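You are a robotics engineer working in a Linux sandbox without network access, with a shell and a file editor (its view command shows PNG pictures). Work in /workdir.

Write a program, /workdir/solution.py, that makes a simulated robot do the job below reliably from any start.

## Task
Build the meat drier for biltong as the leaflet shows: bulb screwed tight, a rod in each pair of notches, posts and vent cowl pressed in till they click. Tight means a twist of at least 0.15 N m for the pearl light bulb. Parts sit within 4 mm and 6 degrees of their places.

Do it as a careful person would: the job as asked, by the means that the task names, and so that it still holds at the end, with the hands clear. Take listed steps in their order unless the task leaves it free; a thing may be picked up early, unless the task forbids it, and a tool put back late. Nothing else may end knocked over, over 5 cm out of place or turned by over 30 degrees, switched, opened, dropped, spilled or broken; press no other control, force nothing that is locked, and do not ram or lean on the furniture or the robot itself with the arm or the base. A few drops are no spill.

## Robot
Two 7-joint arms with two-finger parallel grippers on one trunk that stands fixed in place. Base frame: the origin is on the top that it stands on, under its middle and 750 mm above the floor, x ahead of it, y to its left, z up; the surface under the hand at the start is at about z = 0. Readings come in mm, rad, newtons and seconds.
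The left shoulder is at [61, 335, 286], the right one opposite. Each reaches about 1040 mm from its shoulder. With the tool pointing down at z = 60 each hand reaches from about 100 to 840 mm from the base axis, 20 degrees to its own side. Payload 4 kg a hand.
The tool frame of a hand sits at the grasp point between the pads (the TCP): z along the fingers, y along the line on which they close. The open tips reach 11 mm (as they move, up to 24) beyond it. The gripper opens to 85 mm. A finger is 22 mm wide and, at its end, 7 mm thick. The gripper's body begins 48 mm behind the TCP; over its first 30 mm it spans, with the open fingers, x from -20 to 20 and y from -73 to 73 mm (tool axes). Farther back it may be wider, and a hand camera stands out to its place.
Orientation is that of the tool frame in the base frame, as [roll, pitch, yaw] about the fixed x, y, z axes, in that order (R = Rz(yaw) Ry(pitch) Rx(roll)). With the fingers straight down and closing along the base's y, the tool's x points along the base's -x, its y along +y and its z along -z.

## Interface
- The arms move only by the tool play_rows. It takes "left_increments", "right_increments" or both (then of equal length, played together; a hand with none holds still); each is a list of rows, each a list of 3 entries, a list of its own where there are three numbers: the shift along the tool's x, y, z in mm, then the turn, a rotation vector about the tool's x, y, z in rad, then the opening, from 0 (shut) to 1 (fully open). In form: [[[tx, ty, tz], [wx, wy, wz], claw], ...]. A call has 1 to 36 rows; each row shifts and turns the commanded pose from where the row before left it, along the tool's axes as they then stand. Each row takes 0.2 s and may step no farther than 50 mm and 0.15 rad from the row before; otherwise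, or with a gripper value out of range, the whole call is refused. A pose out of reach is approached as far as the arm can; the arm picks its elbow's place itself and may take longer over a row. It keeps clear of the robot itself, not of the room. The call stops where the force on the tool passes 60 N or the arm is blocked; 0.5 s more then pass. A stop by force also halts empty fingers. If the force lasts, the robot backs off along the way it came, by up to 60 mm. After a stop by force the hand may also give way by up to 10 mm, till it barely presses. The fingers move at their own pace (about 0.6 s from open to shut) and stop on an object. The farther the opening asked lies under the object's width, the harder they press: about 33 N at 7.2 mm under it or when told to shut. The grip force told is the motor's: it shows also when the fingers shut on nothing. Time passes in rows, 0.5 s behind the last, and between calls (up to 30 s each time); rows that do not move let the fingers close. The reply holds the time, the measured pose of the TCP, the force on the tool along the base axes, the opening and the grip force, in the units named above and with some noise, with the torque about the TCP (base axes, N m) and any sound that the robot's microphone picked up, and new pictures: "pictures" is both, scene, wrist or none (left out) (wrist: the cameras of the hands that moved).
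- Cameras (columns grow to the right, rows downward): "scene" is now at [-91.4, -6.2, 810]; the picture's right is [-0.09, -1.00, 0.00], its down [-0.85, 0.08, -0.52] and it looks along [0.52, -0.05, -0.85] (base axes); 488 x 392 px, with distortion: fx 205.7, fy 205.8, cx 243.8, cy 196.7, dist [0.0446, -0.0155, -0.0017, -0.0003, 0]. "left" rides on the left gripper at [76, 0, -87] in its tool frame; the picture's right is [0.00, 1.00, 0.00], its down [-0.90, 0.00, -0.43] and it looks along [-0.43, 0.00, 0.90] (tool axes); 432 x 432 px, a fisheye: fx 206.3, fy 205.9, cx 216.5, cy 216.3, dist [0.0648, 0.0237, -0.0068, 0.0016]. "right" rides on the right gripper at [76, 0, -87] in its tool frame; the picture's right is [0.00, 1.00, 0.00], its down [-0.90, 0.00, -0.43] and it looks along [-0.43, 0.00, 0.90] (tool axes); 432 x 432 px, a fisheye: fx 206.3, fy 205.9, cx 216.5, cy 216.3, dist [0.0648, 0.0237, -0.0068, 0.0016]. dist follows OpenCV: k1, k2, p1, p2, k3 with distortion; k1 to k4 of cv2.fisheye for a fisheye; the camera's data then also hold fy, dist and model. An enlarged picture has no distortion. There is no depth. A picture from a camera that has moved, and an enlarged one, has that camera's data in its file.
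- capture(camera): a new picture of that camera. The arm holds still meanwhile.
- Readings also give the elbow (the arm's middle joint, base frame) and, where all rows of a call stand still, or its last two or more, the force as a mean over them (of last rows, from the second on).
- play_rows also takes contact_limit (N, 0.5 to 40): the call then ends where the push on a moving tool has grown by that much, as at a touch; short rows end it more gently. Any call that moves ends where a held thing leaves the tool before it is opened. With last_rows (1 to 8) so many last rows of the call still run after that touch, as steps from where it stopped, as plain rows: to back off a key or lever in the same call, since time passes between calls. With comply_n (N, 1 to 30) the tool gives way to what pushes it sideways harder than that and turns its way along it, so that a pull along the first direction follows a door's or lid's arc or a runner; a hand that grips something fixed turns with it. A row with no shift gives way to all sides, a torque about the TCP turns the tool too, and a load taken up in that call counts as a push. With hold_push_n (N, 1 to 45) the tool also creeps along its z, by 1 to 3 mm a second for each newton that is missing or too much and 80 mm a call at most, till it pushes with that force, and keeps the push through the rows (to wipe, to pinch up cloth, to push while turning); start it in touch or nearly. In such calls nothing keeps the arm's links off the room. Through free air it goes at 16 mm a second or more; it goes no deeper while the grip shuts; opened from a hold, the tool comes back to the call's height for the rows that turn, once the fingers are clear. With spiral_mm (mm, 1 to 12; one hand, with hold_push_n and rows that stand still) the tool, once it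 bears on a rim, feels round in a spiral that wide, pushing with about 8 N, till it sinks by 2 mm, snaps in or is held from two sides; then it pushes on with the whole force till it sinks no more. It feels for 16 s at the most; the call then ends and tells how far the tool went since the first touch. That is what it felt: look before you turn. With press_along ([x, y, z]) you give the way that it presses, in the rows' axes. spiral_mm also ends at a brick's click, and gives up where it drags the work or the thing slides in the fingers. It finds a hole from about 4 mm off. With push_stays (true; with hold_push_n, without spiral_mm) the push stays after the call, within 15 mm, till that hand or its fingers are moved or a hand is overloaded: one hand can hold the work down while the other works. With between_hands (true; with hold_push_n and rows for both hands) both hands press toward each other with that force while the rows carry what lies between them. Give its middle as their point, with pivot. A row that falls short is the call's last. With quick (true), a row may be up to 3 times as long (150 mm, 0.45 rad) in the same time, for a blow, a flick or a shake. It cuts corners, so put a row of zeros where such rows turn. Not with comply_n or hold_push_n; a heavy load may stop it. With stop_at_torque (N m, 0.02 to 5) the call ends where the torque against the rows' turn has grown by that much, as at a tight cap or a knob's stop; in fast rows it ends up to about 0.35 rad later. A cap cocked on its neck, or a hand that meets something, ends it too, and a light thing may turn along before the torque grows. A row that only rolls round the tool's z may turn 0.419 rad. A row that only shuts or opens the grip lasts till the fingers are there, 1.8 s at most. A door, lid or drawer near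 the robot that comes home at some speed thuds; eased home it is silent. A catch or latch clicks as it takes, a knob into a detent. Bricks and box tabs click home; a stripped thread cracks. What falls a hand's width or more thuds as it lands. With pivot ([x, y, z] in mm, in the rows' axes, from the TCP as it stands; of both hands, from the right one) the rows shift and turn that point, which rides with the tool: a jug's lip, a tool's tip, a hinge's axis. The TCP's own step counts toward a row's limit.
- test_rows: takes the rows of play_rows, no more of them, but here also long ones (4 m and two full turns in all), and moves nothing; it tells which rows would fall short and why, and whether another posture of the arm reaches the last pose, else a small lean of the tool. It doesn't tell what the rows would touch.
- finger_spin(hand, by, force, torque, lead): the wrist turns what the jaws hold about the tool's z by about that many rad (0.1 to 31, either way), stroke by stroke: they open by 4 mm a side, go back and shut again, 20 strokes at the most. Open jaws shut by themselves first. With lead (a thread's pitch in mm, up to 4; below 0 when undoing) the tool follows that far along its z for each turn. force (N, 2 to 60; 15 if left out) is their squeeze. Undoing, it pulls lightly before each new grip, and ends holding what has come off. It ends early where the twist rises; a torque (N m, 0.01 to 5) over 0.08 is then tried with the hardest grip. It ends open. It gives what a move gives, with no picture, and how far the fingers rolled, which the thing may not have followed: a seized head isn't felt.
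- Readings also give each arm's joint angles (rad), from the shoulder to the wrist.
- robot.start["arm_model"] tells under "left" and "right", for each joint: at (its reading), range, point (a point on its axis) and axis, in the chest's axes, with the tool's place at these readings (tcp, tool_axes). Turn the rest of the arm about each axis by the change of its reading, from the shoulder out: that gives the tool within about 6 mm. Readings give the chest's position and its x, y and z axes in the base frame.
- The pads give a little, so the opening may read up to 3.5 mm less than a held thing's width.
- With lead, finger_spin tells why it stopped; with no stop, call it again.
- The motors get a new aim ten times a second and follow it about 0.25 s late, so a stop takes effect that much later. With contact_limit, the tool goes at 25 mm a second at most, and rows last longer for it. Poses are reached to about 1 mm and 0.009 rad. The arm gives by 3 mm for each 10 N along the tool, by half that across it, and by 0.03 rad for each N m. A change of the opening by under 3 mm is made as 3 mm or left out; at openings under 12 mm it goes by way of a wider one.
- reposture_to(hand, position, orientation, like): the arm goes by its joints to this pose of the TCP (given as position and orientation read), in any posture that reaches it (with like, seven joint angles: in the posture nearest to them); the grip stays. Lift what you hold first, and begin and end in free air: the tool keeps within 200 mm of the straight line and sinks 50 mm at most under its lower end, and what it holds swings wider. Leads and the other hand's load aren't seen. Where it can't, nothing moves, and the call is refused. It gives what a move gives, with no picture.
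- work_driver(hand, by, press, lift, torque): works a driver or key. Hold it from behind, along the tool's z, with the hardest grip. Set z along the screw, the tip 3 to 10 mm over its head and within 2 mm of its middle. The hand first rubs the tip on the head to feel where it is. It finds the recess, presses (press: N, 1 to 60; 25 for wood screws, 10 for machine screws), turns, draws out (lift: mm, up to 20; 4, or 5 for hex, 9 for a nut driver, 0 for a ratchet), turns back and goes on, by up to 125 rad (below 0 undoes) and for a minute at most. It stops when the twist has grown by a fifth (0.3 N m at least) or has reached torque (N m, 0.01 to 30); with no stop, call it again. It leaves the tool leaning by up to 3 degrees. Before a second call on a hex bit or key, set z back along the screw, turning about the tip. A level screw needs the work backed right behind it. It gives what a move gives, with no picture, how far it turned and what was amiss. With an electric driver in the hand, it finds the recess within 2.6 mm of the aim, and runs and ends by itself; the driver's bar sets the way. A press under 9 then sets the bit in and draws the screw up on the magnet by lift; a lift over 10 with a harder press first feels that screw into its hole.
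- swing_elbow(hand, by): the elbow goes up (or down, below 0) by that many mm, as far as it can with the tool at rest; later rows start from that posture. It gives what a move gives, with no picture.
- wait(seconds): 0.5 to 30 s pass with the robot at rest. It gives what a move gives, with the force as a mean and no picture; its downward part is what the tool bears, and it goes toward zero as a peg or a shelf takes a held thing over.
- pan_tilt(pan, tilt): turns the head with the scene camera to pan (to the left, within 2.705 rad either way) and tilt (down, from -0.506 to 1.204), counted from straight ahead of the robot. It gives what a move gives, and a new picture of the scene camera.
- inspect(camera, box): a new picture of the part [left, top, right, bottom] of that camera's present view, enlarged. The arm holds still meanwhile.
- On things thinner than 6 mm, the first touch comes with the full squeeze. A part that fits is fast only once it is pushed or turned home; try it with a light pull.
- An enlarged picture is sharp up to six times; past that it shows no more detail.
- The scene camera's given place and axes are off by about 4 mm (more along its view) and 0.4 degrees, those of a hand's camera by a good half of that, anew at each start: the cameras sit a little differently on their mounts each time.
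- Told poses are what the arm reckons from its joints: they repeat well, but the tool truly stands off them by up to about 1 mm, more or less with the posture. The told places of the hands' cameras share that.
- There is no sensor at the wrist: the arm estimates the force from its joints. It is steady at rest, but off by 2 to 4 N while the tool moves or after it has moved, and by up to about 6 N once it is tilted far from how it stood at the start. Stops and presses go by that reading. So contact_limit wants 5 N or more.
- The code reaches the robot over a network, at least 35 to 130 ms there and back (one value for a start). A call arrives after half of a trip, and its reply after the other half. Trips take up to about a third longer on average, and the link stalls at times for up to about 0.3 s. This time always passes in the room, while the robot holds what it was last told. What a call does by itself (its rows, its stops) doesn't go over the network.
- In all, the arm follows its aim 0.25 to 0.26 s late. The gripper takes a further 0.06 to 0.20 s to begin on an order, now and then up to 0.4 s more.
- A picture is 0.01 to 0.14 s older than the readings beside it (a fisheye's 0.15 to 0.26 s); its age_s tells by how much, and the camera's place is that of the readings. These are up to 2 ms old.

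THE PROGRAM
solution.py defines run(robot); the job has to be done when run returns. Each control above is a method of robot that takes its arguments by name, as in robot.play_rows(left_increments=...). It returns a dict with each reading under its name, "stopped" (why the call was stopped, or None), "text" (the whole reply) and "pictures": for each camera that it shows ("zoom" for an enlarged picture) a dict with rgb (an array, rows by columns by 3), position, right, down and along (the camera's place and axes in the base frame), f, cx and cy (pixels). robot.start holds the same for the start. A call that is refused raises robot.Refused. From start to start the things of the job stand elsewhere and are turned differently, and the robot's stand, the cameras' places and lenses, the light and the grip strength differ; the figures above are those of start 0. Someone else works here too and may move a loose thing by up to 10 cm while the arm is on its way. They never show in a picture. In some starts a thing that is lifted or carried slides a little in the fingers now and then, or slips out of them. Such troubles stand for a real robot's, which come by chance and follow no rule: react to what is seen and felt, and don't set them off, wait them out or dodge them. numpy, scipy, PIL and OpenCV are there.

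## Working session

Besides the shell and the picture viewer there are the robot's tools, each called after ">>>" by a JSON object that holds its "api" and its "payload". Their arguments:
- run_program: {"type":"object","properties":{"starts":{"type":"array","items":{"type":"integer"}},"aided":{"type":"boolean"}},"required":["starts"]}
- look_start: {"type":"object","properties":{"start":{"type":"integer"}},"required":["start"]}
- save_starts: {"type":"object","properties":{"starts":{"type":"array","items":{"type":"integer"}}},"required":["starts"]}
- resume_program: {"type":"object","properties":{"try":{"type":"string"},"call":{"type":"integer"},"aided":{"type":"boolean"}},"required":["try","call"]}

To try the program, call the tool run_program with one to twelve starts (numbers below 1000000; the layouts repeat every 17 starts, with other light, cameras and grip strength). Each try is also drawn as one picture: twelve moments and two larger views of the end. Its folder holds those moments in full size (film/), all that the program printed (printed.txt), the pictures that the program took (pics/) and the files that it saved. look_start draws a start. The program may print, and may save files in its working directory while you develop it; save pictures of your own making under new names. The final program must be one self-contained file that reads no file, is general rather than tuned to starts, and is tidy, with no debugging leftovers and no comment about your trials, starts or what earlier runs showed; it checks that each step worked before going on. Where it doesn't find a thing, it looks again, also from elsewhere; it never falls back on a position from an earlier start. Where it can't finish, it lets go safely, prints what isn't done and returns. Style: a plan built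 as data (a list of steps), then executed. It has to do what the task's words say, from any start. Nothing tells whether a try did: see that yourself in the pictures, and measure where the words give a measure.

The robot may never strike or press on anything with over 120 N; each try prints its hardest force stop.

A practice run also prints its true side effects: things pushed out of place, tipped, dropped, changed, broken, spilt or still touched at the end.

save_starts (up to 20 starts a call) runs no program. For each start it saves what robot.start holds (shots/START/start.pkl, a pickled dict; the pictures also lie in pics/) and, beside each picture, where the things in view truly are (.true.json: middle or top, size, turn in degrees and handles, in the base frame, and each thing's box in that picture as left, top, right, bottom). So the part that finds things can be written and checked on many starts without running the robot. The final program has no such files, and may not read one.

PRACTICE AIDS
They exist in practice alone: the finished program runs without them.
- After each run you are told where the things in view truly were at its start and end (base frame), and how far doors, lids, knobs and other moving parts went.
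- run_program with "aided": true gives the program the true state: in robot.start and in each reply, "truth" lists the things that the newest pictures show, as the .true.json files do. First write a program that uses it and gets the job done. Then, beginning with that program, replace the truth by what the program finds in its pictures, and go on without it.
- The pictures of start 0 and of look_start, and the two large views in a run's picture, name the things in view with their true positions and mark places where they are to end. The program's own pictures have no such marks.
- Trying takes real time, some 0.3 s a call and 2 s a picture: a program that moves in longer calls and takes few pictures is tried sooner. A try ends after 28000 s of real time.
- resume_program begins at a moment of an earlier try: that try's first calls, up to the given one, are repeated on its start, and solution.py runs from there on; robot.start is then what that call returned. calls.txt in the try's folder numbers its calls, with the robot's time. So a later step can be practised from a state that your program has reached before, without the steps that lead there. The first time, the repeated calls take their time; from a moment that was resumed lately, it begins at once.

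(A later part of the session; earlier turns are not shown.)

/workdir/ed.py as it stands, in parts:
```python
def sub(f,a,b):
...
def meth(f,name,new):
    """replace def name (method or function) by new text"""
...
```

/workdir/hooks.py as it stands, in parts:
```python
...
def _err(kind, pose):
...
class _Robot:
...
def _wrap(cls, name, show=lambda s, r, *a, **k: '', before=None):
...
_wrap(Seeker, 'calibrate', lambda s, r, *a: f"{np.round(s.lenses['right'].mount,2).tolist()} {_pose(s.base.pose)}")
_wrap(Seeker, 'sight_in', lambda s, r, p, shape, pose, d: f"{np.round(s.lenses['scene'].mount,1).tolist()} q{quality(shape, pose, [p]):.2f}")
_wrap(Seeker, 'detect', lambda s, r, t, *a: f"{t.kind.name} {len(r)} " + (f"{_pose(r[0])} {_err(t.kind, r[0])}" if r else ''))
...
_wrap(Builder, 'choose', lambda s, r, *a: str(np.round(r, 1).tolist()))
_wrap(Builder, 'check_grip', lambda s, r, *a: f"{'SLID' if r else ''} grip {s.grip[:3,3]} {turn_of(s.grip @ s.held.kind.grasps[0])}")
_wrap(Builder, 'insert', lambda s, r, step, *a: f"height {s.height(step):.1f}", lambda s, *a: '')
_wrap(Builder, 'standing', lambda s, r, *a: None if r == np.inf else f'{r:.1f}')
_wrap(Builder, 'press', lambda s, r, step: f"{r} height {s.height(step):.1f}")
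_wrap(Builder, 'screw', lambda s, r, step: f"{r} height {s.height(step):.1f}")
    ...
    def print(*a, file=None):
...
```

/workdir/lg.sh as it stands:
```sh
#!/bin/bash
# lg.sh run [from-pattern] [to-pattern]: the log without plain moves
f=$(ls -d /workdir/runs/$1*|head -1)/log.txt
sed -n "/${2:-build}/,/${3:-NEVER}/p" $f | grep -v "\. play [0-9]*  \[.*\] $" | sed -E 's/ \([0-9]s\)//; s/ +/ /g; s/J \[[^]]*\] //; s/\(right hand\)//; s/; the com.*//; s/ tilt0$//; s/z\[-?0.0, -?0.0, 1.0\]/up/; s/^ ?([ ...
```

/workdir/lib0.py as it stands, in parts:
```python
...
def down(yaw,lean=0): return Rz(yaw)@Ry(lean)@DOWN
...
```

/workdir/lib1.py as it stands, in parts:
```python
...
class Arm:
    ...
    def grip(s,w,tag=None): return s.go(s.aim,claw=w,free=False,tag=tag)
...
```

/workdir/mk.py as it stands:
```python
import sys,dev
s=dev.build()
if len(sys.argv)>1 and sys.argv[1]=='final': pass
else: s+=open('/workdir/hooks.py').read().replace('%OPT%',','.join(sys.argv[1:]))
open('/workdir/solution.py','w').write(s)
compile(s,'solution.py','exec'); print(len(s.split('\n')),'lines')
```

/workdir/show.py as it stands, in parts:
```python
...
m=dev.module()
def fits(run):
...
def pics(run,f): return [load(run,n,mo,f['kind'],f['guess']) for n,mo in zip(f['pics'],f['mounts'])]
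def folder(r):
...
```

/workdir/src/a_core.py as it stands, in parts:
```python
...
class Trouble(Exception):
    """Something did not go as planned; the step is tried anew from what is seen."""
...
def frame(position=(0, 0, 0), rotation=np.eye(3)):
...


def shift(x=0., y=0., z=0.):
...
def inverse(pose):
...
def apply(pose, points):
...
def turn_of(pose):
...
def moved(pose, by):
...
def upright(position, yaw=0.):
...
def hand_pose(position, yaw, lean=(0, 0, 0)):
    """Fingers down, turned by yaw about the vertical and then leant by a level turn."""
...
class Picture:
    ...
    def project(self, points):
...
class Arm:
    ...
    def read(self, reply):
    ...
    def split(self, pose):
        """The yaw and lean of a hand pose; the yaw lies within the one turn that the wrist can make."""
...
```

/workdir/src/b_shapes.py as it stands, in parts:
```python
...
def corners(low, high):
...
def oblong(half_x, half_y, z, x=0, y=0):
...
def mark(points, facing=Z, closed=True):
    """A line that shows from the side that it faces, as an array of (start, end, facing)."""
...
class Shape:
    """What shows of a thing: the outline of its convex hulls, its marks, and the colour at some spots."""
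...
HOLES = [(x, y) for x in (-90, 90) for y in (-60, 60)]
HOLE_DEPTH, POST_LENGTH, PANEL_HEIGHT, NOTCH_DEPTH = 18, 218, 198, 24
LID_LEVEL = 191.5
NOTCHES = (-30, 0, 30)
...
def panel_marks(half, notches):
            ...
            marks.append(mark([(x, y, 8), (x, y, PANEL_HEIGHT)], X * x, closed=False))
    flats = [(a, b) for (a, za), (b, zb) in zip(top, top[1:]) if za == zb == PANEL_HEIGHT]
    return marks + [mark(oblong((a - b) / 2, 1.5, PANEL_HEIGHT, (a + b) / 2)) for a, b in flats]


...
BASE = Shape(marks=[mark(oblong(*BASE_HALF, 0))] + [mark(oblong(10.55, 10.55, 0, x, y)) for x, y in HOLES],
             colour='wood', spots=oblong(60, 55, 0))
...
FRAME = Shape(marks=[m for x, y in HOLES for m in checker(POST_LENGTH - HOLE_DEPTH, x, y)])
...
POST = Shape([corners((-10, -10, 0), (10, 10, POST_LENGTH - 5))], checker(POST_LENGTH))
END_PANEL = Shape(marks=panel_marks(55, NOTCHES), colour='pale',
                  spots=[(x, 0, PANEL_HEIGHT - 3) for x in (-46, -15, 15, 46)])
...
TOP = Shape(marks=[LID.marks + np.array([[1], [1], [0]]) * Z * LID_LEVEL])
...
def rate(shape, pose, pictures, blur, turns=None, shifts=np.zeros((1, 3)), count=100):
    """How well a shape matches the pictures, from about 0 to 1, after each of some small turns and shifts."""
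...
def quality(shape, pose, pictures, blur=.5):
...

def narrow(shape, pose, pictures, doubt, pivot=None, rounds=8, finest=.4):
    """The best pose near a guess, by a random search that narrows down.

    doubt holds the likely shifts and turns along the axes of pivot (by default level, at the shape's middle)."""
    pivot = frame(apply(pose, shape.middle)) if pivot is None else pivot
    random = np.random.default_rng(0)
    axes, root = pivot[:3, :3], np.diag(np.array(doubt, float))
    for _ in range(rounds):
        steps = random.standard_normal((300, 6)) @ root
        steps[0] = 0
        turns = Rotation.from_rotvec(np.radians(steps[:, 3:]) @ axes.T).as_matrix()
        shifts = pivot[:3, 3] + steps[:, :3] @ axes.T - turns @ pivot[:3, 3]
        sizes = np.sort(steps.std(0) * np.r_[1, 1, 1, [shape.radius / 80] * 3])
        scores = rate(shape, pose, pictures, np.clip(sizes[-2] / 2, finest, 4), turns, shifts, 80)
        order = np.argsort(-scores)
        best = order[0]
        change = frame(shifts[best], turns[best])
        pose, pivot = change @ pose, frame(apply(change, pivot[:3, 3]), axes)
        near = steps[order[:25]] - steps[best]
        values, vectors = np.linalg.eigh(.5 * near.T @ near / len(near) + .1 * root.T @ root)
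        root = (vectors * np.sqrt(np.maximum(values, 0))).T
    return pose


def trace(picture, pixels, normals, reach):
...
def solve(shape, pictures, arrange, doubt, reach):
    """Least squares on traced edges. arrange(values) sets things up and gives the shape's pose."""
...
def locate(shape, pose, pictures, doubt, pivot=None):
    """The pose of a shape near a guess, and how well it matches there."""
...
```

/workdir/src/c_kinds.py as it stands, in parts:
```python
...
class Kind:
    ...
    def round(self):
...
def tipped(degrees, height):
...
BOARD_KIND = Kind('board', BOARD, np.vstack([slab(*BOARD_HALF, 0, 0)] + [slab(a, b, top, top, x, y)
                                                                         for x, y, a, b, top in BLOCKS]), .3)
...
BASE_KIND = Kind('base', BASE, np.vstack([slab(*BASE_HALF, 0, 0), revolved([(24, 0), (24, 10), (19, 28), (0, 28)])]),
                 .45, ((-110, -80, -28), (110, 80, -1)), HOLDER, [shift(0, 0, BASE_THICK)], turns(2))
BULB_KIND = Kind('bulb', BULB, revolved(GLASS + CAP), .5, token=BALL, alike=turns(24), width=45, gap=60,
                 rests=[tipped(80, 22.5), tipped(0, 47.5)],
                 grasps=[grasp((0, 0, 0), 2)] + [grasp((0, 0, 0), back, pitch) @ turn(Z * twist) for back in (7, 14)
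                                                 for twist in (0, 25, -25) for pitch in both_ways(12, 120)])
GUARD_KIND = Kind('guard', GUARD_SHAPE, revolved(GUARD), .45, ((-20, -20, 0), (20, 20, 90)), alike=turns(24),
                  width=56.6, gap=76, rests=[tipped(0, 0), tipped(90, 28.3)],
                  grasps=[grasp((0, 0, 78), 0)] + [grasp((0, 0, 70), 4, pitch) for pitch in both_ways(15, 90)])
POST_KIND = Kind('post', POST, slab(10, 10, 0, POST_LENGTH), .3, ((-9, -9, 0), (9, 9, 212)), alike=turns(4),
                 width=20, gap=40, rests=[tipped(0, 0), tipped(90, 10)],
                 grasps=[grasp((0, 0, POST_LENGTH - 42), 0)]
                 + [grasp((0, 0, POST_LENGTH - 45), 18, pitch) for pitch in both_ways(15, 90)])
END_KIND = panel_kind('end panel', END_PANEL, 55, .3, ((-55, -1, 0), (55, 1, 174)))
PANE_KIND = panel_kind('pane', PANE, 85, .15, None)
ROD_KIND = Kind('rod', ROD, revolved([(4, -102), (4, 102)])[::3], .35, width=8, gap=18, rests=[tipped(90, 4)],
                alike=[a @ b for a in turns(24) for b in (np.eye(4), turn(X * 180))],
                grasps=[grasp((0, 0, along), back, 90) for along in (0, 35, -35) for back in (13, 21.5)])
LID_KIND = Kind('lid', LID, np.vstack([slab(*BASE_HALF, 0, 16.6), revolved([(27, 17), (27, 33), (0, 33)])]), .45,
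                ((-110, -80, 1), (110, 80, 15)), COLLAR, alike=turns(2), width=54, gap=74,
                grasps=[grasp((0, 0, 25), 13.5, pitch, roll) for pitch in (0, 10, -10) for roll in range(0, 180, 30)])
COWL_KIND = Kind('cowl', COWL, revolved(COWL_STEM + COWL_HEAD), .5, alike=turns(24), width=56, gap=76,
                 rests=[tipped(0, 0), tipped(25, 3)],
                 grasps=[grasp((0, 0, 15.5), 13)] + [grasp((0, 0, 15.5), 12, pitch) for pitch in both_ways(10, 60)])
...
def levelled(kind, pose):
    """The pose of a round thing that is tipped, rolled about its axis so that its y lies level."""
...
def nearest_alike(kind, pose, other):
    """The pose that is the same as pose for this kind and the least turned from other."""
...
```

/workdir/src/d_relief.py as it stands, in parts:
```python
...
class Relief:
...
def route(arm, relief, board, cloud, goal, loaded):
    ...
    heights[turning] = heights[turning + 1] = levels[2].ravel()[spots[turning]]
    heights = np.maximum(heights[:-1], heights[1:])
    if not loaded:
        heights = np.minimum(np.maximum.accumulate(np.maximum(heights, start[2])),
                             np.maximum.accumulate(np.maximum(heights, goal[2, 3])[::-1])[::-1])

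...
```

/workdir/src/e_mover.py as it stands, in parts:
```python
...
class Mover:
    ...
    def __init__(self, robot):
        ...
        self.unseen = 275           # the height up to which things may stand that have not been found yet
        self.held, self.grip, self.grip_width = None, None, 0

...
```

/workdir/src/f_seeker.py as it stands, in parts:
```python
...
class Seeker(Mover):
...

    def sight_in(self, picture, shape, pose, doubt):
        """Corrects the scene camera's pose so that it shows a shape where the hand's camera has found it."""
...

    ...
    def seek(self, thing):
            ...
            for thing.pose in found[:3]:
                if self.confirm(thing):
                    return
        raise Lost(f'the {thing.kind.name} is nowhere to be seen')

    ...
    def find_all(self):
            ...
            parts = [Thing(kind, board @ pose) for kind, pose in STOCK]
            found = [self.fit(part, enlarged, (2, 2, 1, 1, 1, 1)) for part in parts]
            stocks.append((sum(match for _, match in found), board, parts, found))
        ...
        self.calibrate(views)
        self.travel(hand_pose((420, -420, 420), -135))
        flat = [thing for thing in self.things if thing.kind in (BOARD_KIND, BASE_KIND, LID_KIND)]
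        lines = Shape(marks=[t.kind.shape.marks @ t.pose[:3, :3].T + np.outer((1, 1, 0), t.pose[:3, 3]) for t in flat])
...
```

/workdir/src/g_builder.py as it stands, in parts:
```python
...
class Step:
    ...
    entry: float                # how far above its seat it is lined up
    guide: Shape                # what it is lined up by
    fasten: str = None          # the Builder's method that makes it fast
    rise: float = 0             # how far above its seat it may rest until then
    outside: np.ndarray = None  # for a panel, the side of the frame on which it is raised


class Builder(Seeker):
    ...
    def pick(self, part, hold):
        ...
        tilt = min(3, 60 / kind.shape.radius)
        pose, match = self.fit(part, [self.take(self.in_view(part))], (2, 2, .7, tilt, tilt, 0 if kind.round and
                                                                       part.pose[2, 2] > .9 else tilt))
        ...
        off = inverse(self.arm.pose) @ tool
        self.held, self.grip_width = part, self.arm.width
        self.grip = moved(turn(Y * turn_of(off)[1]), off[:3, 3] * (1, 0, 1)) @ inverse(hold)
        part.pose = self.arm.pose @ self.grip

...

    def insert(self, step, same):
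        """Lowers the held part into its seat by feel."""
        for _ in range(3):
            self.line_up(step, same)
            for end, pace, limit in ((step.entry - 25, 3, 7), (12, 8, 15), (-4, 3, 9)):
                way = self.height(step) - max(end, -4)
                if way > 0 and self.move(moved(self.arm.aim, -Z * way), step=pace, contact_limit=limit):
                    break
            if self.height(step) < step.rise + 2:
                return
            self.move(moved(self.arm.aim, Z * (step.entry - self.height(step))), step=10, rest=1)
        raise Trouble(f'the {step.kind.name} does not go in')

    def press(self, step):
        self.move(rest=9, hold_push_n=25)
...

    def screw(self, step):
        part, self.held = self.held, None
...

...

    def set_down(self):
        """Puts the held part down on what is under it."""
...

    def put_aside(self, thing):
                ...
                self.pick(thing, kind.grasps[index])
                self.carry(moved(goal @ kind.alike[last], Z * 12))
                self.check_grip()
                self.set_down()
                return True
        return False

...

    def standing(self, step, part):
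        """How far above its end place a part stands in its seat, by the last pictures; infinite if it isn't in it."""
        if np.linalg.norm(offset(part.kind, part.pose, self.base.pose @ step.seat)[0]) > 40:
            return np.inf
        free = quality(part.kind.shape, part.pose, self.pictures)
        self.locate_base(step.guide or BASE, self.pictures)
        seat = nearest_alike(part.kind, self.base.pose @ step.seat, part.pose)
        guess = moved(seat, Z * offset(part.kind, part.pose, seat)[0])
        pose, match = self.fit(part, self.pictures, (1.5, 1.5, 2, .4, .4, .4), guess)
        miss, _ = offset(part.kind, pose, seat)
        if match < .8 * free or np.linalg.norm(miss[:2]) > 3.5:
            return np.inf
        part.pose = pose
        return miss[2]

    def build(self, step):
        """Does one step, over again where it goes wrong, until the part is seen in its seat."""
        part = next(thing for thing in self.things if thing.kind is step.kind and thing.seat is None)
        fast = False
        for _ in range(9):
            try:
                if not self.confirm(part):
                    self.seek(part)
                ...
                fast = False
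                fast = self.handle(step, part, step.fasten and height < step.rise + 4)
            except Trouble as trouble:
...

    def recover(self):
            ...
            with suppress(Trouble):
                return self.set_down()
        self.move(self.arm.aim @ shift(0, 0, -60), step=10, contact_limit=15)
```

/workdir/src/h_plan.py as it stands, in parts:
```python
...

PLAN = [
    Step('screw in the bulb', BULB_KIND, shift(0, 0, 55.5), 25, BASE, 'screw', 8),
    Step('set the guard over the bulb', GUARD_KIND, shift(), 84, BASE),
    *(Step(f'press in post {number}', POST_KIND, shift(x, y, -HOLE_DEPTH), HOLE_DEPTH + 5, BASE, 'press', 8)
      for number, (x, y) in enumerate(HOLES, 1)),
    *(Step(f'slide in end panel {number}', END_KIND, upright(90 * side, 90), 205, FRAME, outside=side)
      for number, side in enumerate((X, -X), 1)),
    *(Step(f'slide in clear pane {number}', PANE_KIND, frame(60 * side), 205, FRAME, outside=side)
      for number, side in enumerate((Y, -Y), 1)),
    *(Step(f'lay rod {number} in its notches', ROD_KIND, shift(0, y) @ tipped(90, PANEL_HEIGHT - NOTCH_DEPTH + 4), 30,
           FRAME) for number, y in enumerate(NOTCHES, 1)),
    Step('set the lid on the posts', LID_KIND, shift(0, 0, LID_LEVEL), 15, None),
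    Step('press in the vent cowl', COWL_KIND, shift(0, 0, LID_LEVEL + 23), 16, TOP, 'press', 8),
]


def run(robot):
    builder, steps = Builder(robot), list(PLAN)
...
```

```bash
cd /workdir && cat > t9.py <<'E'
import show,dev,mont,numpy as np,cv2
from show import m
run=show.folder('021_start2'); F=show.fits(run); ims=[]
def rect(p,pose,y):
    xs,zs=np.meshgrid(np.arange(-60,60,.25),np.arange(205,-5,-.25)); px=p.project(m.apply(pose,np.stack([xs,xs*0+y,zs],-1))).astype(np.float32)
    im=cv2.remap(p.rgb[...,::-1].astype(np.uint8),px[...,0],px[...,1],cv2.INTER_CUBIC)
    for z in range(0,70,10): cv2.line(im,(0,int((205-z)*4)),(15,int((205-z)*4)),(0,255,0))
    for x in range(-50,51,10): cv2.line(im,(int((x+60)*4),825),(int((x+60)*4),840),(0,255,0))
    return im[480:]
f=F[164]; P=show.pics(run,f); pose=f['pose']
for p in (P[4],):
    e=m.apply(m.inverse(pose),p.eye); ims.append(rect(p,pose,1.5*np.sign(e[1])))
f=F[149]; P=show.pics(run,f); pose=m.moved(f['pose'],-6.5*m.Z)
for p in P:
    e=m.apply(m.inverse(pose),p.eye); ims.append(rect(p,pose,1.5*np.sign(e[1])))
cv2.imwrite('v/a.png',np.hstack(ims))
E
python3 t9.py
```

```text
(no output)
```

View /workdir/v/a.png

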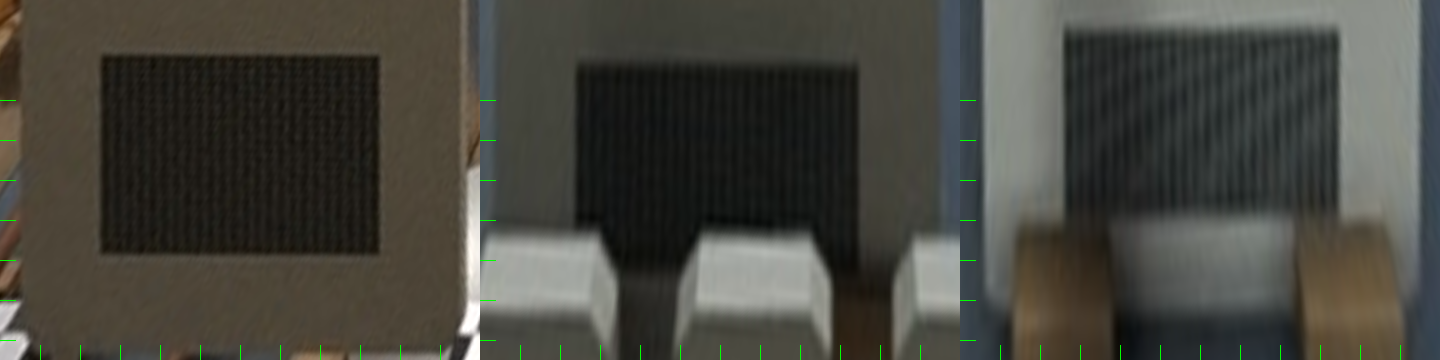

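```bash
cd /workdir && python3 - <<'E'
from ed import *
sub('b',"""    flats = [(a, b) for (a, za), (b, zb) in zip(top, top[1:]) if za == zb == PANEL_HEIGHT]
    return marks + [mark(oblong((a - b) / 2, 1.5, PANEL_HEIGHT, (a + b) / 2)) for a, b in flats]""",
"""    return marks + [mark(oblong((a - b) / 2, 1.5, za, (a + b) / 2)) for (a, za), (b, zb) in zip(top, top[1:]) if za == zb]""")
sub('b',"""END_PANEL = Shape(marks=panel_marks(55, NOTCHES), colour='pale',""",
"""VENT_MARKS = [mark(oblong(35, 25, y, 0, 48)[:, (0, 2, 1)], Y * y) for y in (-1.5, 1.5)]
END_PANEL = Shape(marks=panel_marks(55, NOTCHES) + VENT_MARKS, colour='pale',""")
meth('b','narrow','''
def narrow(shape, pose, pictures, doubt, pivot=None, rounds=8, finest=.4):
    """The best pose near a guess, by a random search that narrows down.

    doubt holds the likely shifts and turns along the axes of pivot (by default level, at the shape's middle)."""
    pivot = frame(apply(pose, shape.middle)) if pivot is None else pivot
    random, doubt, strayed = np.random.default_rng(0), np.array(doubt, float), np.zeros(6)
    axes, root = pivot[:3, :3], np.diag(doubt)
    for _ in range(rounds):
        steps = random.standard_normal((300, 6)) @ root
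        steps[0] = 0
        turns = Rotation.from_rotvec(np.radians(steps[:, 3:]) @ axes.T).as_matrix()
        shifts = pivot[:3, 3] + steps[:, :3] @ axes.T - turns @ pivot[:3, 3]
        sizes = np.sort(steps.std(0) * np.r_[1, 1, 1, [shape.radius / 80] * 3])
        scores = rate(shape, pose, pictures, np.clip(sizes[-2] / 2, finest, 4), turns, shifts, 80)
        order = np.argsort(.005 * (((strayed + steps) / (doubt + 1e-3)) ** 2).sum(1) - scores)
        best = order[0]
        change, strayed = frame(shifts[best], turns[best]), strayed + steps[best]
        pose, pivot = change @ pose, frame(apply(change, pivot[:3, 3]), axes)
        near = steps[order[:25]] - steps[best]
        values, vectors = np.linalg.eigh(.5 * near.T @ near / len(near) + .1 * root.T @ root)
        root = (vectors * np.sqrt(np.maximum(values, 0))).T
    return pose
''')
meth('f','sight_in','''
    def sight_in(self):
        """Corrects the scene camera's pose so that it shows the things where the hand's camera has found them."""
        self.travel(hand_pose((420, -420, 420), -135))
        things = [thing for thing in self.things if thing.kind in (BOARD_KIND, BASE_KIND, LID_KIND, END_KIND, POST_KIND)]
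        marks = [t.kind.shape.marks @ t.pose[:3, :3].T + np.outer((1, 1, 0), t.pose[:3, 3]) for t in things]
        lines, mount = Shape(marks=marks), self.lenses['scene'].mount
        pictures = [self.take(np.vstack(part)[:, 0], 'scene') for part in (marks, marks[1:2], marks[2:3], marks[3:])]
        self.shade(pictures, None)
        seen, _ = locate(lines, np.eye(4), pictures[:1], (4, 4, 6, .4, .4, .4), pictures[0].pose)
        change = inverse(pictures[0].told) @ inverse(seen) @ pictures[0].pose

        def arrange(values):
            mount[:] = np.r_[change[:3, 3], turn_of(change)] + values
            return np.eye(4)

        solve(lines, pictures, arrange, (4, 4, 6, .4, .4, .4), 2.5)
''')
s=open('src/f_seeker.py').read(); i=s.index("        self.travel(hand_pose((420, -420, 420), -135))\n        flat"); open('src/f_seeker.py','w').write(s[:i]+"        self.sight_in()\n")
sub('f',"self.fit(part, enlarged, (2, 2, 1, 1, 1, 1))","self.fit(part, enlarged, (2, 2, 0, 1, 1, 1))")
meth('f','confirm','''
    def confirm(self, thing, sunk=.4):
        """Looks at a thing from two sides and refines its pose; returns whether it is there."""
        shape = thing.kind.shape
        self.pictures = self.views(thing.middle, shape.radius + 20, 2, thing)
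        tilt = min(6, 200 / shape.radius)
        pose, match = self.fit(thing, self.pictures, (3, 3, sunk, tilt, tilt, tilt))
        if match < thing.kind.sure or self.taken(thing, pose):
            return False
        thing.pose = levelled(thing.kind, pose)
        return True
''')
sub('f',"if self.confirm(thing):\n                    return","if self.confirm(thing, 3):\n                    return")
sub('d',"""    heights = np.maximum(heights[:-1], heights[1:])
""","""    heights = np.maximum(heights[:-1], heights[1:])
    for index in np.flatnonzero(heights[3:] > heights[:-3] + 6)[::-1]:
        heights[index] = heights[index:index + 2].max()
""")
sub('g',"(2, 2, .7, tilt, tilt, 0 if","(2, 2, .3, tilt, tilt, 0 if")
sub('g',"""        self.held, self.grip_width = part, self.arm.width
""","""        self.held, self.grip_width, self.source = part, self.arm.width, pose
""")
sub('e',"self.held, self.grip, self.grip_width = None, None, 0","self.held, self.grip, self.grip_width, self.source = None, None, 0, None")
meth('g','check_grip','''
    def check_grip(self, pictures=(), doubt=1):
        """Looks at the held part and takes up how it now sits in the fingers; returns whether it has slid."""
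        part, tool, shape = self.held, self.arm.pose, self.held.kind.shape
        box, body = self.in_view(part), apply(part.pose, part.kind.body)
        pictures = [*pictures, self.take(box), self.take(box, 'scene')]
        pivot, roll = tool @ shift(0, 0, 8), 2 if part.kind is BULB_KIND else .2
        tilt = min(15, 30000 / shape.radius ** 2)
        near = np.array([.7 * doubt, .4, doubt, roll, tilt * doubt / 5, roll])
        pose, match = self.fit(part, pictures, near, pivot=pivot)
        drops = -Z * np.arange(4, 50)[:, None]
        dropped = moved(part.pose, drops[rate(shape, part.pose, pictures, .8, shifts=drops).argmax()])
        for guess, wide, gain in ((dropped, near, .04), (moved(part.pose, -Z * 8), (2, .4, 8, roll, tilt, roll), .08)):
            other, better = self.fit(part, pictures, wide, guess, pivot)
            if better > match + gain and self.between_pads(inverse(tool) @ other):
                pose, match = other, better
        if match < part.kind.sure / 2:
            return False
        part.pose, self.grip = pose, inverse(tool) @ pose
        return np.linalg.norm(apply(pose, part.kind.body) - body, axis=1).max() > 4
''')
meth('g','line_up','''
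    def line_up(self, step, same, doubt):
        """Holds the part right above its seat, as the cameras show both."""
        part = self.held
        heights = apply(step.seat @ same, part.kind.body)[:, 2]
        lowest = part.kind.body[heights < heights.min() + 6]
        eye = apply(self.arm.pose, self.hand_camera[:3, 3])
        nearest = min(apply(part.pose, lowest), key=lambda point: np.linalg.norm(point - eye))
        pictures = [self.take(nearest + corners([-16] * 3, [16] * 3))]
        if step.guide:
            pictures.append(self.take(apply(self.base.pose, step.guide.marks[:, 0])))
            self.locate_base(step.guide, pictures)
        self.check_grip(pictures, doubt)
        above = moved(self.base.pose @ step.seat @ same, Z * step.entry)
        self.place_tool(above @ inverse(self.grip), apply(self.grip, lowest.mean(0)))
''')
meth('g','insert','''
    def insert(self, step, same):
        """Lowers the held part into its seat until it touches, and lines it up anew where it touches too soon."""
        for attempt in range(5):
            self.line_up(step, same, 1 + attempt)
            for end, pace, limit in ((step.entry - 25, 3, 7), (15, 8, 15), (-12, 3, 9)):
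                way = self.height(step) - max(end, -12)
                if way > 0 and self.move(moved(self.arm.aim, -Z * way), step=pace, contact_limit=limit):
                    break
            if self.height(step) < step.inside:
                return
            self.move(moved(self.arm.aim, Z * (step.entry - self.height(step))), step=10, rest=1)
        raise Trouble(f'the {step.kind.name} does not go in')
''')
sub('g',"""    def screw(self""",'''    def push(self, step):
        self.move(rest=4, hold_push_n=10)
        return True

    def screw(self''')
meth('g','set_down','''
    def set_down(self, goal):
        """Puts the held part down at a pose."""
        self.carry(moved(goal, Z * 30))
        self.check_grip()
        self.place_tool(moved(goal, Z * 30) @ inverse(self.grip), self.grip[:3, 3])
        self.move(moved(self.arm.aim, -Z * 45), step=4, contact_limit=7)
        self.release()
''')
sub('g',"""                self.carry(moved(goal @ kind.alike[last], Z * 12))
                self.check_grip()
                self.set_down()
""","""                self.set_down(goal @ kind.alike[last])
""")
sub('g',"return self.set_down()","return self.set_down(self.source)")
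meth('g','standing','''
    def standing(self, step, part):
        """How far above its end place a part stands in its seat, by the last pictures; infinite if it isn't in it."""
        if np.linalg.norm(offset(part.kind, part.pose, self.base.pose @ step.seat)[0]) > 40:
            return np.inf
        free = quality(part.kind.shape, part.pose, self.pictures)
        self.locate_base(step.guide or BASE, self.pictures)
        seat = nearest_alike(part.kind, self.base.pose @ step.seat, part.pose)
        fits = [self.fit(part, self.pictures, (1.5, 1.5, 1, .4, .4, .4), moved(seat, Z * rise))
                for rise in (0, max(offset(part.kind, part.pose, seat)[0][2], 6))]
        pose, match = fits[int(fits[1][1] * .9 > fits[0][1])]
        miss, _ = offset(part.kind, pose, seat)
        if match < .8 * free or np.linalg.norm(miss[:2]) > 3.5:
            return np.inf
        part.pose = pose
        return miss[2]
''')
sub('g',"""    rise: float = 0             # how far above its seat it may rest until then
""","")
sub('g',"""    guide: Shape ""","""    inside: float               # the height above its seat below which it can only be on its way in
    guide: Shape """)
sub('g',"step.fasten and height < step.rise + 4)","step.fasten and height < step.inside)")
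sub('g',"""        fast = False
        for _ in range(9):
            try:
                if not self.confirm(part):""","""        fast = False
        for attempt in range(9):
            try:
                if not self.confirm(part, 3 if attempt else .4):""")
s=open('src/h_plan.py').read(); i=s.index('PLAN = ['); j=s.index('def run')
open('src/h_plan.py','w').write(s[:i]+'''PLAN = [
    Step('screw in the bulb', BULB_KIND, shift(0, 0, 55.5), 25, 14, BASE, 'screw'),
    Step('set the guard over the bulb', GUARD_KIND, shift(), 84, 8, BASE),
    *(Step(f'press in post {number}', POST_KIND, shift(x, y, -HOLE_DEPTH), HOLE_DEPTH + 6, 11, BASE, 'press')
      for number, (x, y) in enumerate(HOLES, 1)),
    *(Step(f'slide in end panel {number}', END_KIND, upright(90 * side, 90), 207, 15, FRAME, outside=side)
      for number, side in enumerate((X, -X), 1)),
    *(Step(f'slide in clear pane {number}', PANE_KIND, frame(60 * side), 207, 30, FRAME, outside=side)
      for number, side in enumerate((Y, -Y), 1)),
    *(Step(f'lay rod {number} in its notches', ROD_KIND, shift(0, y) @ tipped(90, PANEL_HEIGHT - NOTCH_DEPTH + 4),
           30, 15, FRAME, 'push') for number, y in enumerate(NOTCHES, 1)),
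    Step('set the lid on the posts', LID_KIND, shift(0, 0, LID_LEVEL), 15, 6, None),
    Step('press in the vent cowl', COWL_KIND, shift(0, 0, LID_LEVEL + 23), 16, 8, TOP, 'press'),
]


'''+s[j:])
sub('hooks.py',"""lambda s, r, p, shape, pose, d: f"{np.round(s.lenses['scene'].mount,1).tolist()} q{quality(shape, pose, [p]):.2f}")""","""lambda s, r: f"{np.round(s.lenses['scene'].mount,2).tolist()}")""")
sub('hooks.py',"""{turn_of(s.grip @ s.held.kind.grasps[0])}")""","""{turn_of(s.grip @ s.held.kind.grasps[0])} {_err(s.held.kind, s.held.pose)}")""")
E
cat > rep.py <<'E'
"""compact report of runs: rep.py 022"""
import sys,glob,re
for d in sorted(glob.glob(f'/workdir/runs/{sys.argv[1]}*'),key=lambda d:int(d.split('start')[1])):
    L=open(d+'/log.txt').read().split('\n'); out=[]; cur=[]; n=-1; worst=0
    def flush():
        if cur: out.append(f"{n}:"+','.join(cur))
    picks=ins=0
    for l in L:
        m=re.search(r'=+ (\d+) ',l)
        if m: flush(); cur=[]; n=int(m.group(1)); picks=0; continue
        if '> pick' in l:
            picks+=1
            if picks>(2 if n==0 else 1): cur.append('repick')
        if 'SLID' in l: cur.append('slid')
        m=re.search(r'check_grip.*ERR\[(.*?)\]',l)
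        if m:
            e=[float(x) for x in m.group(1).split()]
            if max(abs(e[0]),abs(e[1]))>2.5 or abs(e[2])>4: cur.append('E'+str([round(x) for x in e]).replace(' ',''))
        if 'thud' in l: cur.append('thud')
        if 'out of reach' in l: cur.append('reach')
        if '> seek' in l: cur.append('seek')
        if '> put_aside' in l: cur.append('aside')
        if '< line_up' in l and 'again' in l: cur.append('again')
        if l and not re.match(r' *\d+ ',l) and not l.startswith(('Done','real')): cur.append('"'+l.split(': ')[-1][:60]+'"' if not l.startswith('Stopped') else l[:60])
    flush()
    print(d.split('/')[-1],f'done {sum(l.startswith("Done") for l in L)}',' | '.join(out)[:int(sys.argv[2]) if len(sys.argv)>2 else 600])
E
python3 - <<'E'
from ed import *
sub('hooks.py',"_wrap(Builder, 'press'","_wrap(Builder, 'line_up', lambda s, r, a, b, d: 'again' if d > 1 else None)\n_wrap(Builder, 'press'")
E
python3 mk.py
```

```text
1592 lines
```

>>> {"api": "run_program", "payload": {"starts": [2,5,10,4], "aided": true}}

```text
start 2: the program ran to its end; ended at 1064 s after 644 calls; force stops 0; side effects: none; picture: runs/022_start2/film.png
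truly, at the start (base frame, mm): bulb guard middle [598.0, -371.0, 59.0], turned 135.0 degrees; end panel middle [285.0, 19.0, 111.0], turned 135.0 degrees; clear side pane middle [203.0, 101.0, 111.0], turned 135.0 degrees; end panel middle [246.0, 58.0, 111.0], turned 135.0 degrees; clear side pane middle [161.0, 143.0, 111.0], turned 135.0 degrees; hanging rod middle [527.0, -52.0, 28.0], turned 135.0 degrees; hanging rod middle [557.0, -22.0, 28.0], turned 135.0 degrees; hanging rod middle [587.0, 7.0, 28.0], turned 135.0 degrees; drier lid middle [741.0, -201.0, 29.0], turned 122.0 degrees; pearl light bulb middle [541.0, -279.0, 32.0], turned -64.0 degrees; corner post middle [410.0, 156.0, 121.0], turned 135.0 degrees; corner post middle [370.0, 195.0, 121.0], turned 135.0 degrees; corner post middle [331.0, 235.0, 121.0], turned 135.0 degrees; corner post middle [291.0, 274.0, 121.0], turned 135.0 degrees; vent cowl middle [687.0, -403.0, 28.0], turned -109.0 degrees; meat drier leaflet middle [457.0, -479.0, 133.0], turned 132.0 degrees
truly, at the end (base frame, mm): bulb guard middle [439.0, -141.0, 87.0], turned 133.0 degrees; end panel middle [376.0, -78.0, 139.0], turned 134.0 degrees; clear side pane middle [395.0, -183.0, 139.0], turned -136.0 degrees; end panel middle [501.0, -206.0, 139.0], turned 134.0 degrees; clear side pane middle [276.0, 123.0, 37.0], turned 35.0 degrees; hanging rod middle [527.0, -52.0, 28.0], turned 135.0 degrees; hanging rod middle [557.0, -22.0, 28.0], turned 135.0 degrees; hanging rod middle [587.0, 7.0, 28.0], turned 135.0 degrees; drier lid middle [741.0, -201.0, 29.0], turned 122.0 degrees; pearl light bulb middle [439.0, -142.0, 83.0], turned -46.0 degrees; corner post middle [544.0, -164.0, 131.0], turned 134.0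 degrees; corner post middle [458.0, -248.0, 131.0], turned 134.0 degrees; corner post middle [419.0, -35.0, 131.0], turned 134.0 degrees; corner post middle [333.0, -119.0, 131.0], turned 134.0 degrees; vent cowl middle [687.0, -403.0, 28.0], turned -109.0 degrees; khaki shorts middle [-81.0, 165.0, 34.0], its own corners (two of the hem, then the upper outer ends) [[-56.0, 125.0, 1.0], [29.0, 223.0, 1.0], [-45.0, 296.0, 6.0], [-168.0, 209.0, 2.0]], the middle of its top edge [-42.0, 233.0, 1.0], 18% lying open
slide in clear pane 2: the pane does not go in
slide in clear pane 2: the pane does not go in
slide in clear pane 2: the fingers did not close on the pane
slide in clear pane 2: the fingers did not close on the pane
slide in clear pane 2: the fingers did not close on the pane
slide in clear pane 2: the fingers did not close on the pane
slide in clear pane 2: the fingers did not close on the pane
slide in clear pane 2: the fingers did not close on the pane
slide in clear pane 2: the fingers did not close on the pane
Stopped, because the pane could not be built in. Not done: slide in clear pane 2; lay rod 1 in its notches; lay rod 2 in its notches; lay rod 3 in its notches; set the lid on the posts; press in the vent cowl
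real 760s cpu 112s calls 644 pics 263

start 5: the program ran to its end; ended at 1028 s after 653 calls; force stops 0; side effects: none; picture: runs/022_start5/film.png
truly, at the start (base frame, mm): bulb guard middle [608.0, -405.0, 59.0], turned 45.0 degrees; end panel middle [285.0, 19.0, 111.0], turned 135.0 degrees; clear side pane middle [203.0, 101.0, 111.0], turned 135.0 degrees; end panel middle [246.0, 58.0, 111.0], turned 135.0 degrees; clear side pane middle [161.0, 143.0, 111.0], turned 135.0 degrees; hanging rod middle [527.0, -52.0, 28.0], turned 135.0 degrees; hanging rod middle [557.0, -22.0, 28.0], turned 135.0 degrees; hanging rod middle [587.0, 7.0, 28.0], turned 135.0 degrees; drier lid middle [732.0, -272.0, 29.0], turned 135.0 degrees; pearl light bulb middle [569.0, -352.0, 31.0], turned -94.0 degrees; corner post middle [410.0, 156.0, 121.0], turned 135.0 degrees; corner post middle [370.0, 195.0, 121.0], turned 135.0 degrees; corner post middle [331.0, 235.0, 121.0], turned 135.0 degrees; corner post middle [291.0, 274.0, 121.0], turned 135.0 degrees; vent cowl middle [740.0, -483.0, 22.0], turned -52.0 degrees; rubber stamp middle [163.0, -870.0, 109.0], turned 45.0 degrees
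truly, at the end (base frame, mm): bulb guard middle [437.0, -140.0, 87.0], turned 40.0 degrees; end panel middle [375.0, -75.0, 139.0], turned 134.0 degrees; clear side pane middle [392.0, -182.0, 139.0], turned -136.0 degrees; end panel middle [499.0, -205.0, 139.0], turned 134.0 degrees; clear side pane middle [479.0, -99.0, 139.0], turned -136.0 degrees; hanging rod middle [461.0, -119.0, 218.0], turned 134.0 degrees; hanging rod middle [438.0, -141.0, 218.0], turned 134.0 degrees; hanging rod middle [414.0, -162.0, 218.0], turned 134.0 degrees; drier lid middle [732.0, -272.0, 29.0], turned 135.0 degrees; pearl light bulb middle [436.0, -141.0, 83.0], turned -128.0 degrees; corner post middle [542.0, -165.0, 131.0], turned 134.0 degrees; corner post middle [455.0, -247.0, 131.0], turned 133.0 degrees; corner post middle [417.0, -34.0, 131.0], turned 134.0 degrees; corner post middle [331.0, -117.0, 131.0], turned 134.0 degrees; vent cowl middle [740.0, -483.0, 22.0], turned -52.0 degrees; drier base middle [436.0, -141.0, 40.0], turned 134.0 degrees
Stopped, because the rod could not be built in. Not done: lay rod 3 in its notches; set the lid on the posts; press in the vent cowl
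real 747s cpu 133s calls 653 pics 250

start 10: the program ran to its end; ended at 857 s after 546 calls; force stops 0; side effects: none; picture: runs/022_start10/film.png
truly, at the start (base frame, mm): bulb guard middle [569.0, -293.0, 59.0], turned -34.0 degrees; end panel middle [285.0, 19.0, 111.0], turned 135.0 degrees; clear side pane middle [203.0, 101.0, 111.0], turned 135.0 degrees; end panel middle [246.0, 58.0, 111.0], turned 135.0 degrees; clear side pane middle [161.0, 143.0, 111.0], turned 135.0 degrees; hanging rod middle [527.0, -52.0, 28.0], turned 135.0 degrees; hanging rod middle [557.0, -22.0, 28.0], turned 135.0 degrees; hanging rod middle [587.0, 7.0, 28.0], turned 135.0 degrees; drier lid middle [732.0, -272.0, 29.0], turned 135.0 degrees; pearl light bulb middle [732.0, -487.0, 24.0], turned 83.0 degrees; corner post middle [410.0, 156.0, 121.0], turned 135.0 degrees; corner post middle [370.0, 195.0, 121.0], turned 135.0 degrees; corner post middle [331.0, 235.0, 121.0], turned 135.0 degrees; corner post middle [291.0, 274.0, 121.0], turned 135.0 degrees; vent cowl middle [636.0, -372.0, 28.0], turned -19.0 degrees; meat drier leaflet middle [454.0, -465.0, 133.0], turned 131.0 degrees
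truly, at the end (base frame, mm): bulb guard middle [438.0, -144.0, 87.0], turned -36.0 degrees; end panel middle [503.0, -207.0, 139.0], turned 136.0 degrees; clear side pane middle [479.0, -102.0, 139.0], turned 46.0 degrees; end panel middle [374.0, -82.0, 139.0], turned 135.0 degrees; clear side pane middle [175.0, 150.0, 111.0], turned 136.0 degrees; hanging rod middle [526.0, -56.0, 28.0], turned 136.0 degrees; hanging rod middle [556.0, -26.0, 28.0], turned 136.0 degrees; hanging rod middle [585.0, 4.0, 28.0], turned 136.0 degrees; drier lid middle [733.0, -274.0, 29.0], turned 136.0 degrees; pearl light bulb middle [438.0, -145.0, 83.0], turned 140.0 degrees; corner post middle [332.0, -125.0, 131.0], turned 136.0 degrees; corner post middle [416.0, -39.0, 131.0], turned 136.0 degrees; corner post middle [461.0, -251.0, 131.0], turned 136.0 degrees; corner post middle [545.0, -165.0, 131.0], turned 136.0 degrees; vent cowl middle [638.0, -375.0, 28.0], turned -19.0 degrees; khaki shorts middle [-81.0, 165.0, 34.0], its own corners (two of the hem, then the upper outer ends) [[-56.0, 125.0, 1.0], [29.0, 223.0, 1.0], [-45.0, 296.0, 6.0], [-168.0, 209.0, 2.0]], the middle of its top edge [-42.0, 233.0, 1.0], 18% lying open
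slide in clear pane 2: the arm was stopped: stopped in row 15 (right hand): the arm was blocked; the commanded pose is now the measured one
slide in clear pane 2: the arm was stopped: stopped in row 15 (right hand): the arm was blocked; the commanded pose is now the measured one
slide in clear pane 2: the arm was stopped: stopped in row 17 (right hand): the arm was blocked; the commanded pose is now the measured one
slide in clear pane 2: the fingers met something on their way to the pane
slide in clear pane 2: the fingers met something on their way to the pane
slide in clear pane 2: the fingers met something on their way to the pane
slide in clear pane 2: the fingers met something on their way to the pane
slide in clear pane 2: the fingers met something on their way to the pane
slide in clear pane 2: the fingers met something on their way to the pane
Stopped, because the pane could not be built in. Not done: slide in clear pane 2; lay rod 1 in its notches; lay rod 2 in its notches; lay rod 3 in its notches; set the lid on the posts; press in the vent cowl
real 635s cpu 104s calls 546 pics 217

start 4: the program ran to its end; ended at 285 s after 166 calls; force stops 0; side effects: none; picture: runs/022_start4/film.png
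truly, at the start (base frame, mm): bulb guard middle [598.0, -371.0, 59.0], turned 135.0 degrees; end panel middle [285.0, 19.0, 111.0], turned 135.0 degrees; clear side pane middle [203.0, 101.0, 111.0], turned 135.0 degrees; end panel middle [246.0, 58.0, 111.0], turned 135.0 degrees; clear side pane middle [161.0, 143.0, 111.0], turned 135.0 degrees; hanging rod middle [527.0, -52.0, 28.0], turned 135.0 degrees; hanging rod middle [557.0, -22.0, 28.0], turned 135.0 degrees; hanging rod middle [587.0, 7.0, 28.0], turned 135.0 degrees; drier lid middle [760.0, -268.0, 29.0], turned 46.0 degrees; pearl light bulb middle [584.0, -267.0, 31.0], turned -110.0 degrees; corner post middle [410.0, 156.0, 121.0], turned 135.0 degrees; corner post middle [370.0, 195.0, 121.0], turned 135.0 degrees; corner post middle [331.0, 235.0, 121.0], turned 135.0 degrees; corner post middle [291.0, 274.0, 121.0], turned 135.0 degrees; vent cowl middle [737.0, -488.0, 22.0], turned -69.0 degrees; meat drier leaflet middle [439.0, -461.0, 133.0], turned 132.0 degrees
truly, at the end (base frame, mm): bulb guard middle [598.0, -371.0, 59.0], turned 135.0 degrees; end panel middle [285.0, 19.0, 111.0], turned 135.0 degrees; clear side pane middle [203.0, 101.0, 111.0], turned 135.0 degrees; end panel middle [246.0, 58.0, 111.0], turned 135.0 degrees; clear side pane middle [161.0, 143.0, 111.0], turned 135.0 degrees; hanging rod middle [527.0, -52.0, 28.0], turned 135.0 degrees; hanging rod middle [557.0, -22.0, 28.0], turned 135.0 degrees; hanging rod middle [587.0, 7.0, 28.0], turned 135.0 degrees; drier lid middle [760.0, -268.0, 29.0], turned 46.0 degrees; pearl light bulb middle [584.0, -262.0, 31.0], turned -118.0 degrees; corner post middle [410.0, 156.0, 121.0], turned 135.0 degrees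; corner post middle [370.0, 195.0, 121.0], turned 135.0 degrees; corner post middle [331.0, 235.0, 121.0], turned 135.0 degrees; corner post middle [291.0, 274.0, 121.0], turned 135.0 degrees; vent cowl middle [737.0, -488.0, 22.0], turned -69.0 degrees; drier base middle [438.0, -141.0, 40.0], turned 135.0 degrees
screw in the bulb: the fingers met something on their way to the bulb
screw in the bulb: the fingers met something on their way to the bulb
screw in the bulb: the fingers met something on their way to the bulb
screw in the bulb: the fingers met something on their way to the bulb
screw in the bulb: the fingers met something on their way to the bulb
screw in the bulb: the fingers met something on their way to the bulb
screw in the bulb: the fingers met something on their way to the bulb
screw in the bulb: the fingers met something on their way to the bulb
screw in the bulb: the fingers met something on their way to the bulb
Stopped, because the bulb could not be built in. Not done: screw in the bulb; set the guard over the bulb; press in post 1; press in post 2; press in post 3; press in post 4; slide in end panel 1; slide in end panel 2; slide in clear pane 1; slide in clear pane 2; lay rod 1 in its notches; lay rod 2 in its notches; lay rod 3 in its notches; set the lid on the posts; press in the vent cowl
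real 257s cpu 85s calls 166 pics 59
```

```bash
cd /workdir; python3 rep.py 022 500; echo; ./lg.sh 022_start4 "= 0" | grep -v "^[0-9]* > " | head -14;  grep -B3 -A1 -m1 blocked runs/022_start10/log.txt | cut -c1-200; grep -A3 -m2 "fingers met" runs/022_start10/log.txt | cut -c1-170| head -3;  grep -B2 -m1 "fingers met" runs/022_start10/log.txt | cut -c1-170
```

```text
022_start2 done 9 8:slid,E[0,-1,5] | 9:E[0,4,-2],slid,E[-74,3,-37],E[-75,3,-38],E[-71,2,-32],E[-72,-2,-34],slid,E[-72,1,-40],slid,E[-74,-2,-45],again,slid,E[-79,-2,-48],again,slid,E[-93,-2,-78],again,slid,E[-96,-3,-85],again,"the pane does not go in",E[-94,-3,-86],E[0,97,-81],repick,E[3,44,-19],E[45,0,-18],E[46,-1,-18],E[45,-2,-18],E[44,0,-21],slid,E[49,0,-20],again,E[51,0,-21],again,E[52,0,-22],again,E[52,0,-23],again,"the pane does not go in",E[53,0,-24],E[4,54,-24],seek,repick,"the fingers did not close on the
022_start4 done 0 0:seek,"the fingers met something on their way to the bulb","the fingers met something on their way to the bulb",repick,"the fingers met something on their way to the bulb",repick,"the fingers met something on their way to the bulb",repick,"the fingers met something on their way to the bulb",repick,"the fingers met something on their way to the bulb",repick,"the fingers met something on their way to the bulb",repick,"the fingers met something on their way to the bulb",repick,"the fingers met som
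022_start5 done 12 0:aside,repick | 3:slid | 5:reach | 8:slid | 12:repick,repick,repick,repick,repick,repick,repick,repick,Stopped, because the rod could not be built in. Not done: la
022_start10 done 9 0:aside,slid,repick | 2:E[0,0,4],E[0,1,4] | 9:slid,E[1,2,15],E[1,1,15],"the arm was blocked; the commanded pose is now the measured ",E[2,3,14],repick,slid,E[0,2,17],E[1,2,18],"the arm was blocked; the commanded pose is now the measured ",slid,E[1,8,1],repick,"the arm was blocked; the commanded pose is now the measured ",E[1,15,31],repick,"the fingers met something on their way to the pane",repick,"the fingers met something on their way to the pane",repick,"the fingers met something on their way

48 < fit #54 BULB q0.36 [-186.1 51.9 46.7] z[-0.23, 0.11, 0.97] h-134.5 ERR[ 8.7 -1. 3.6] tilt77
54 < fit #55 BULB q0.70 [-179.3 50.8 32.8] z[0.9, -0.3, 0.3] h-39.2 ERR[ 1.3 3. -2. ] tilt77
54 < fit #56 BULB q0.32 [-4.7 70.9 84.3] z[-1.0, -0.07, -0.03] h-71.6 ERR[199.7 20.3 53.7] tilt77
54 < fit #57 BULB q0.30 [-202.4 213.8 19.1] z[-0.07, -0.96, 0.25] h-71.5 ERR[ -9.6 174.4 -15.1] tilt77
54 < fit #58 BULB q0.70 [-182.6 52.3 41.6] z[-0.03, -0.09, 1.0] h-136.0 ERR[ 9.7 1.9 -1.9] tilt77
54 < fit #59 BULB q0.19 [-27.9 73.2 83. ] z[-0.27, 0.02, 0.96] h-133.9 ERR[167.4 21.4 40. ] tilt77
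54 < fit #60 BULB q0.30 [-203.5 216.1 47.2] z[-0.21, 0.24, 0.95] h-135.2 ERR[ -9. 161.6 4.3] tilt77
54 < detect bulb 2 [-182.6 52.3 41.6] z[-0.03, -0.09, 1.0] h-136.0 ERR[ 9.7 1.9 -1.9] tilt77
58 < fit #61 BULB q0.68 [-180.1 49.7 35.5] z[0.0, -0.04, 1.0] h-135.8 ERR[11.7 -1.3 -8. ] tilt77
58 < seek 
58 < choose [0.0, 0.0, 15.0, 6.0]
61 < fit #62 BULB q0.51 [-180.1 48.9 35.4] z[-0.01, -0.07, 1.0] h-270.8 ERR[11.9 -1.7 -8.1] tilt77
65 . play 9 {'cl': 10} [-180.9 46.2 56.9] w60.4 F [0, 0, 3] stopped in row 9 : TOUCH
screw in the bulb: the fingers met something on their way to the bulb
 420  655.8     < fit #250 PANE q0.37 [401.4  61.6  25.3] z[-0.03, 0.0, 1.0] h-270.0 ERR[0.9 0.5 0.2] tilt1 (0s)
 420  655.8     < fit #251 PANE q0.36 [401.5  61.9  25.4] z[-0.03, 0.0, 1.0] h-270.0 ERR[0.9 0.8 0.4] tilt1 (0s)
 420  655.8    < check_grip  grip [ -0.1  -1.8 178.1] [ 0.3 -0.1  0.1] ERR[ 1.4  1.3 15.4] tilt1 (0s)
 421  659.7    . play 32  [391.4  85.6 219.3] w28.5 F [0, -5, -3] J [-1.2, -0.7, -2.0, 1.6, -0.7, 1.3, -0.8] stopped in row 15 (right hand): the arm was blocked; the commanded pose is now the measure
slide in clear pane 2: the arm was stopped: stopped in row 15 (right hand): the arm was blocked; the commanded pose is now the measured one
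slide in clear pane 2: the fingers met something on their way to the pane
 483  749.7   > recover 
 484  752.6    . play 6 {'contact_limit': 15} [402.3  58.6 363.4] w18.0 F [-1, -2, -1] J [-1.3, -0.6, -2.0, 1.1, -0.6, 1.8, -0.1] 
 482  748.7    . play 12 {'contact_limit': 10} [401.8  59.5 233.7] w18.0 F [-1, -3, 1] J [-1.2, -0.7, -2.0, 1.4, -0.7, 1.4, 0.0] stopped in row 11 (right hand): TOUCH; th
 483  749.7    . play 2  [402.5  58.7 303.3] w18.0 F [0, -2, 0] J [-1.2, -0.7, -1.9, 1.3, -0.6, 1.6, -0.0] 
slide in clear pane 2: the fingers met something on their way to the pane
```

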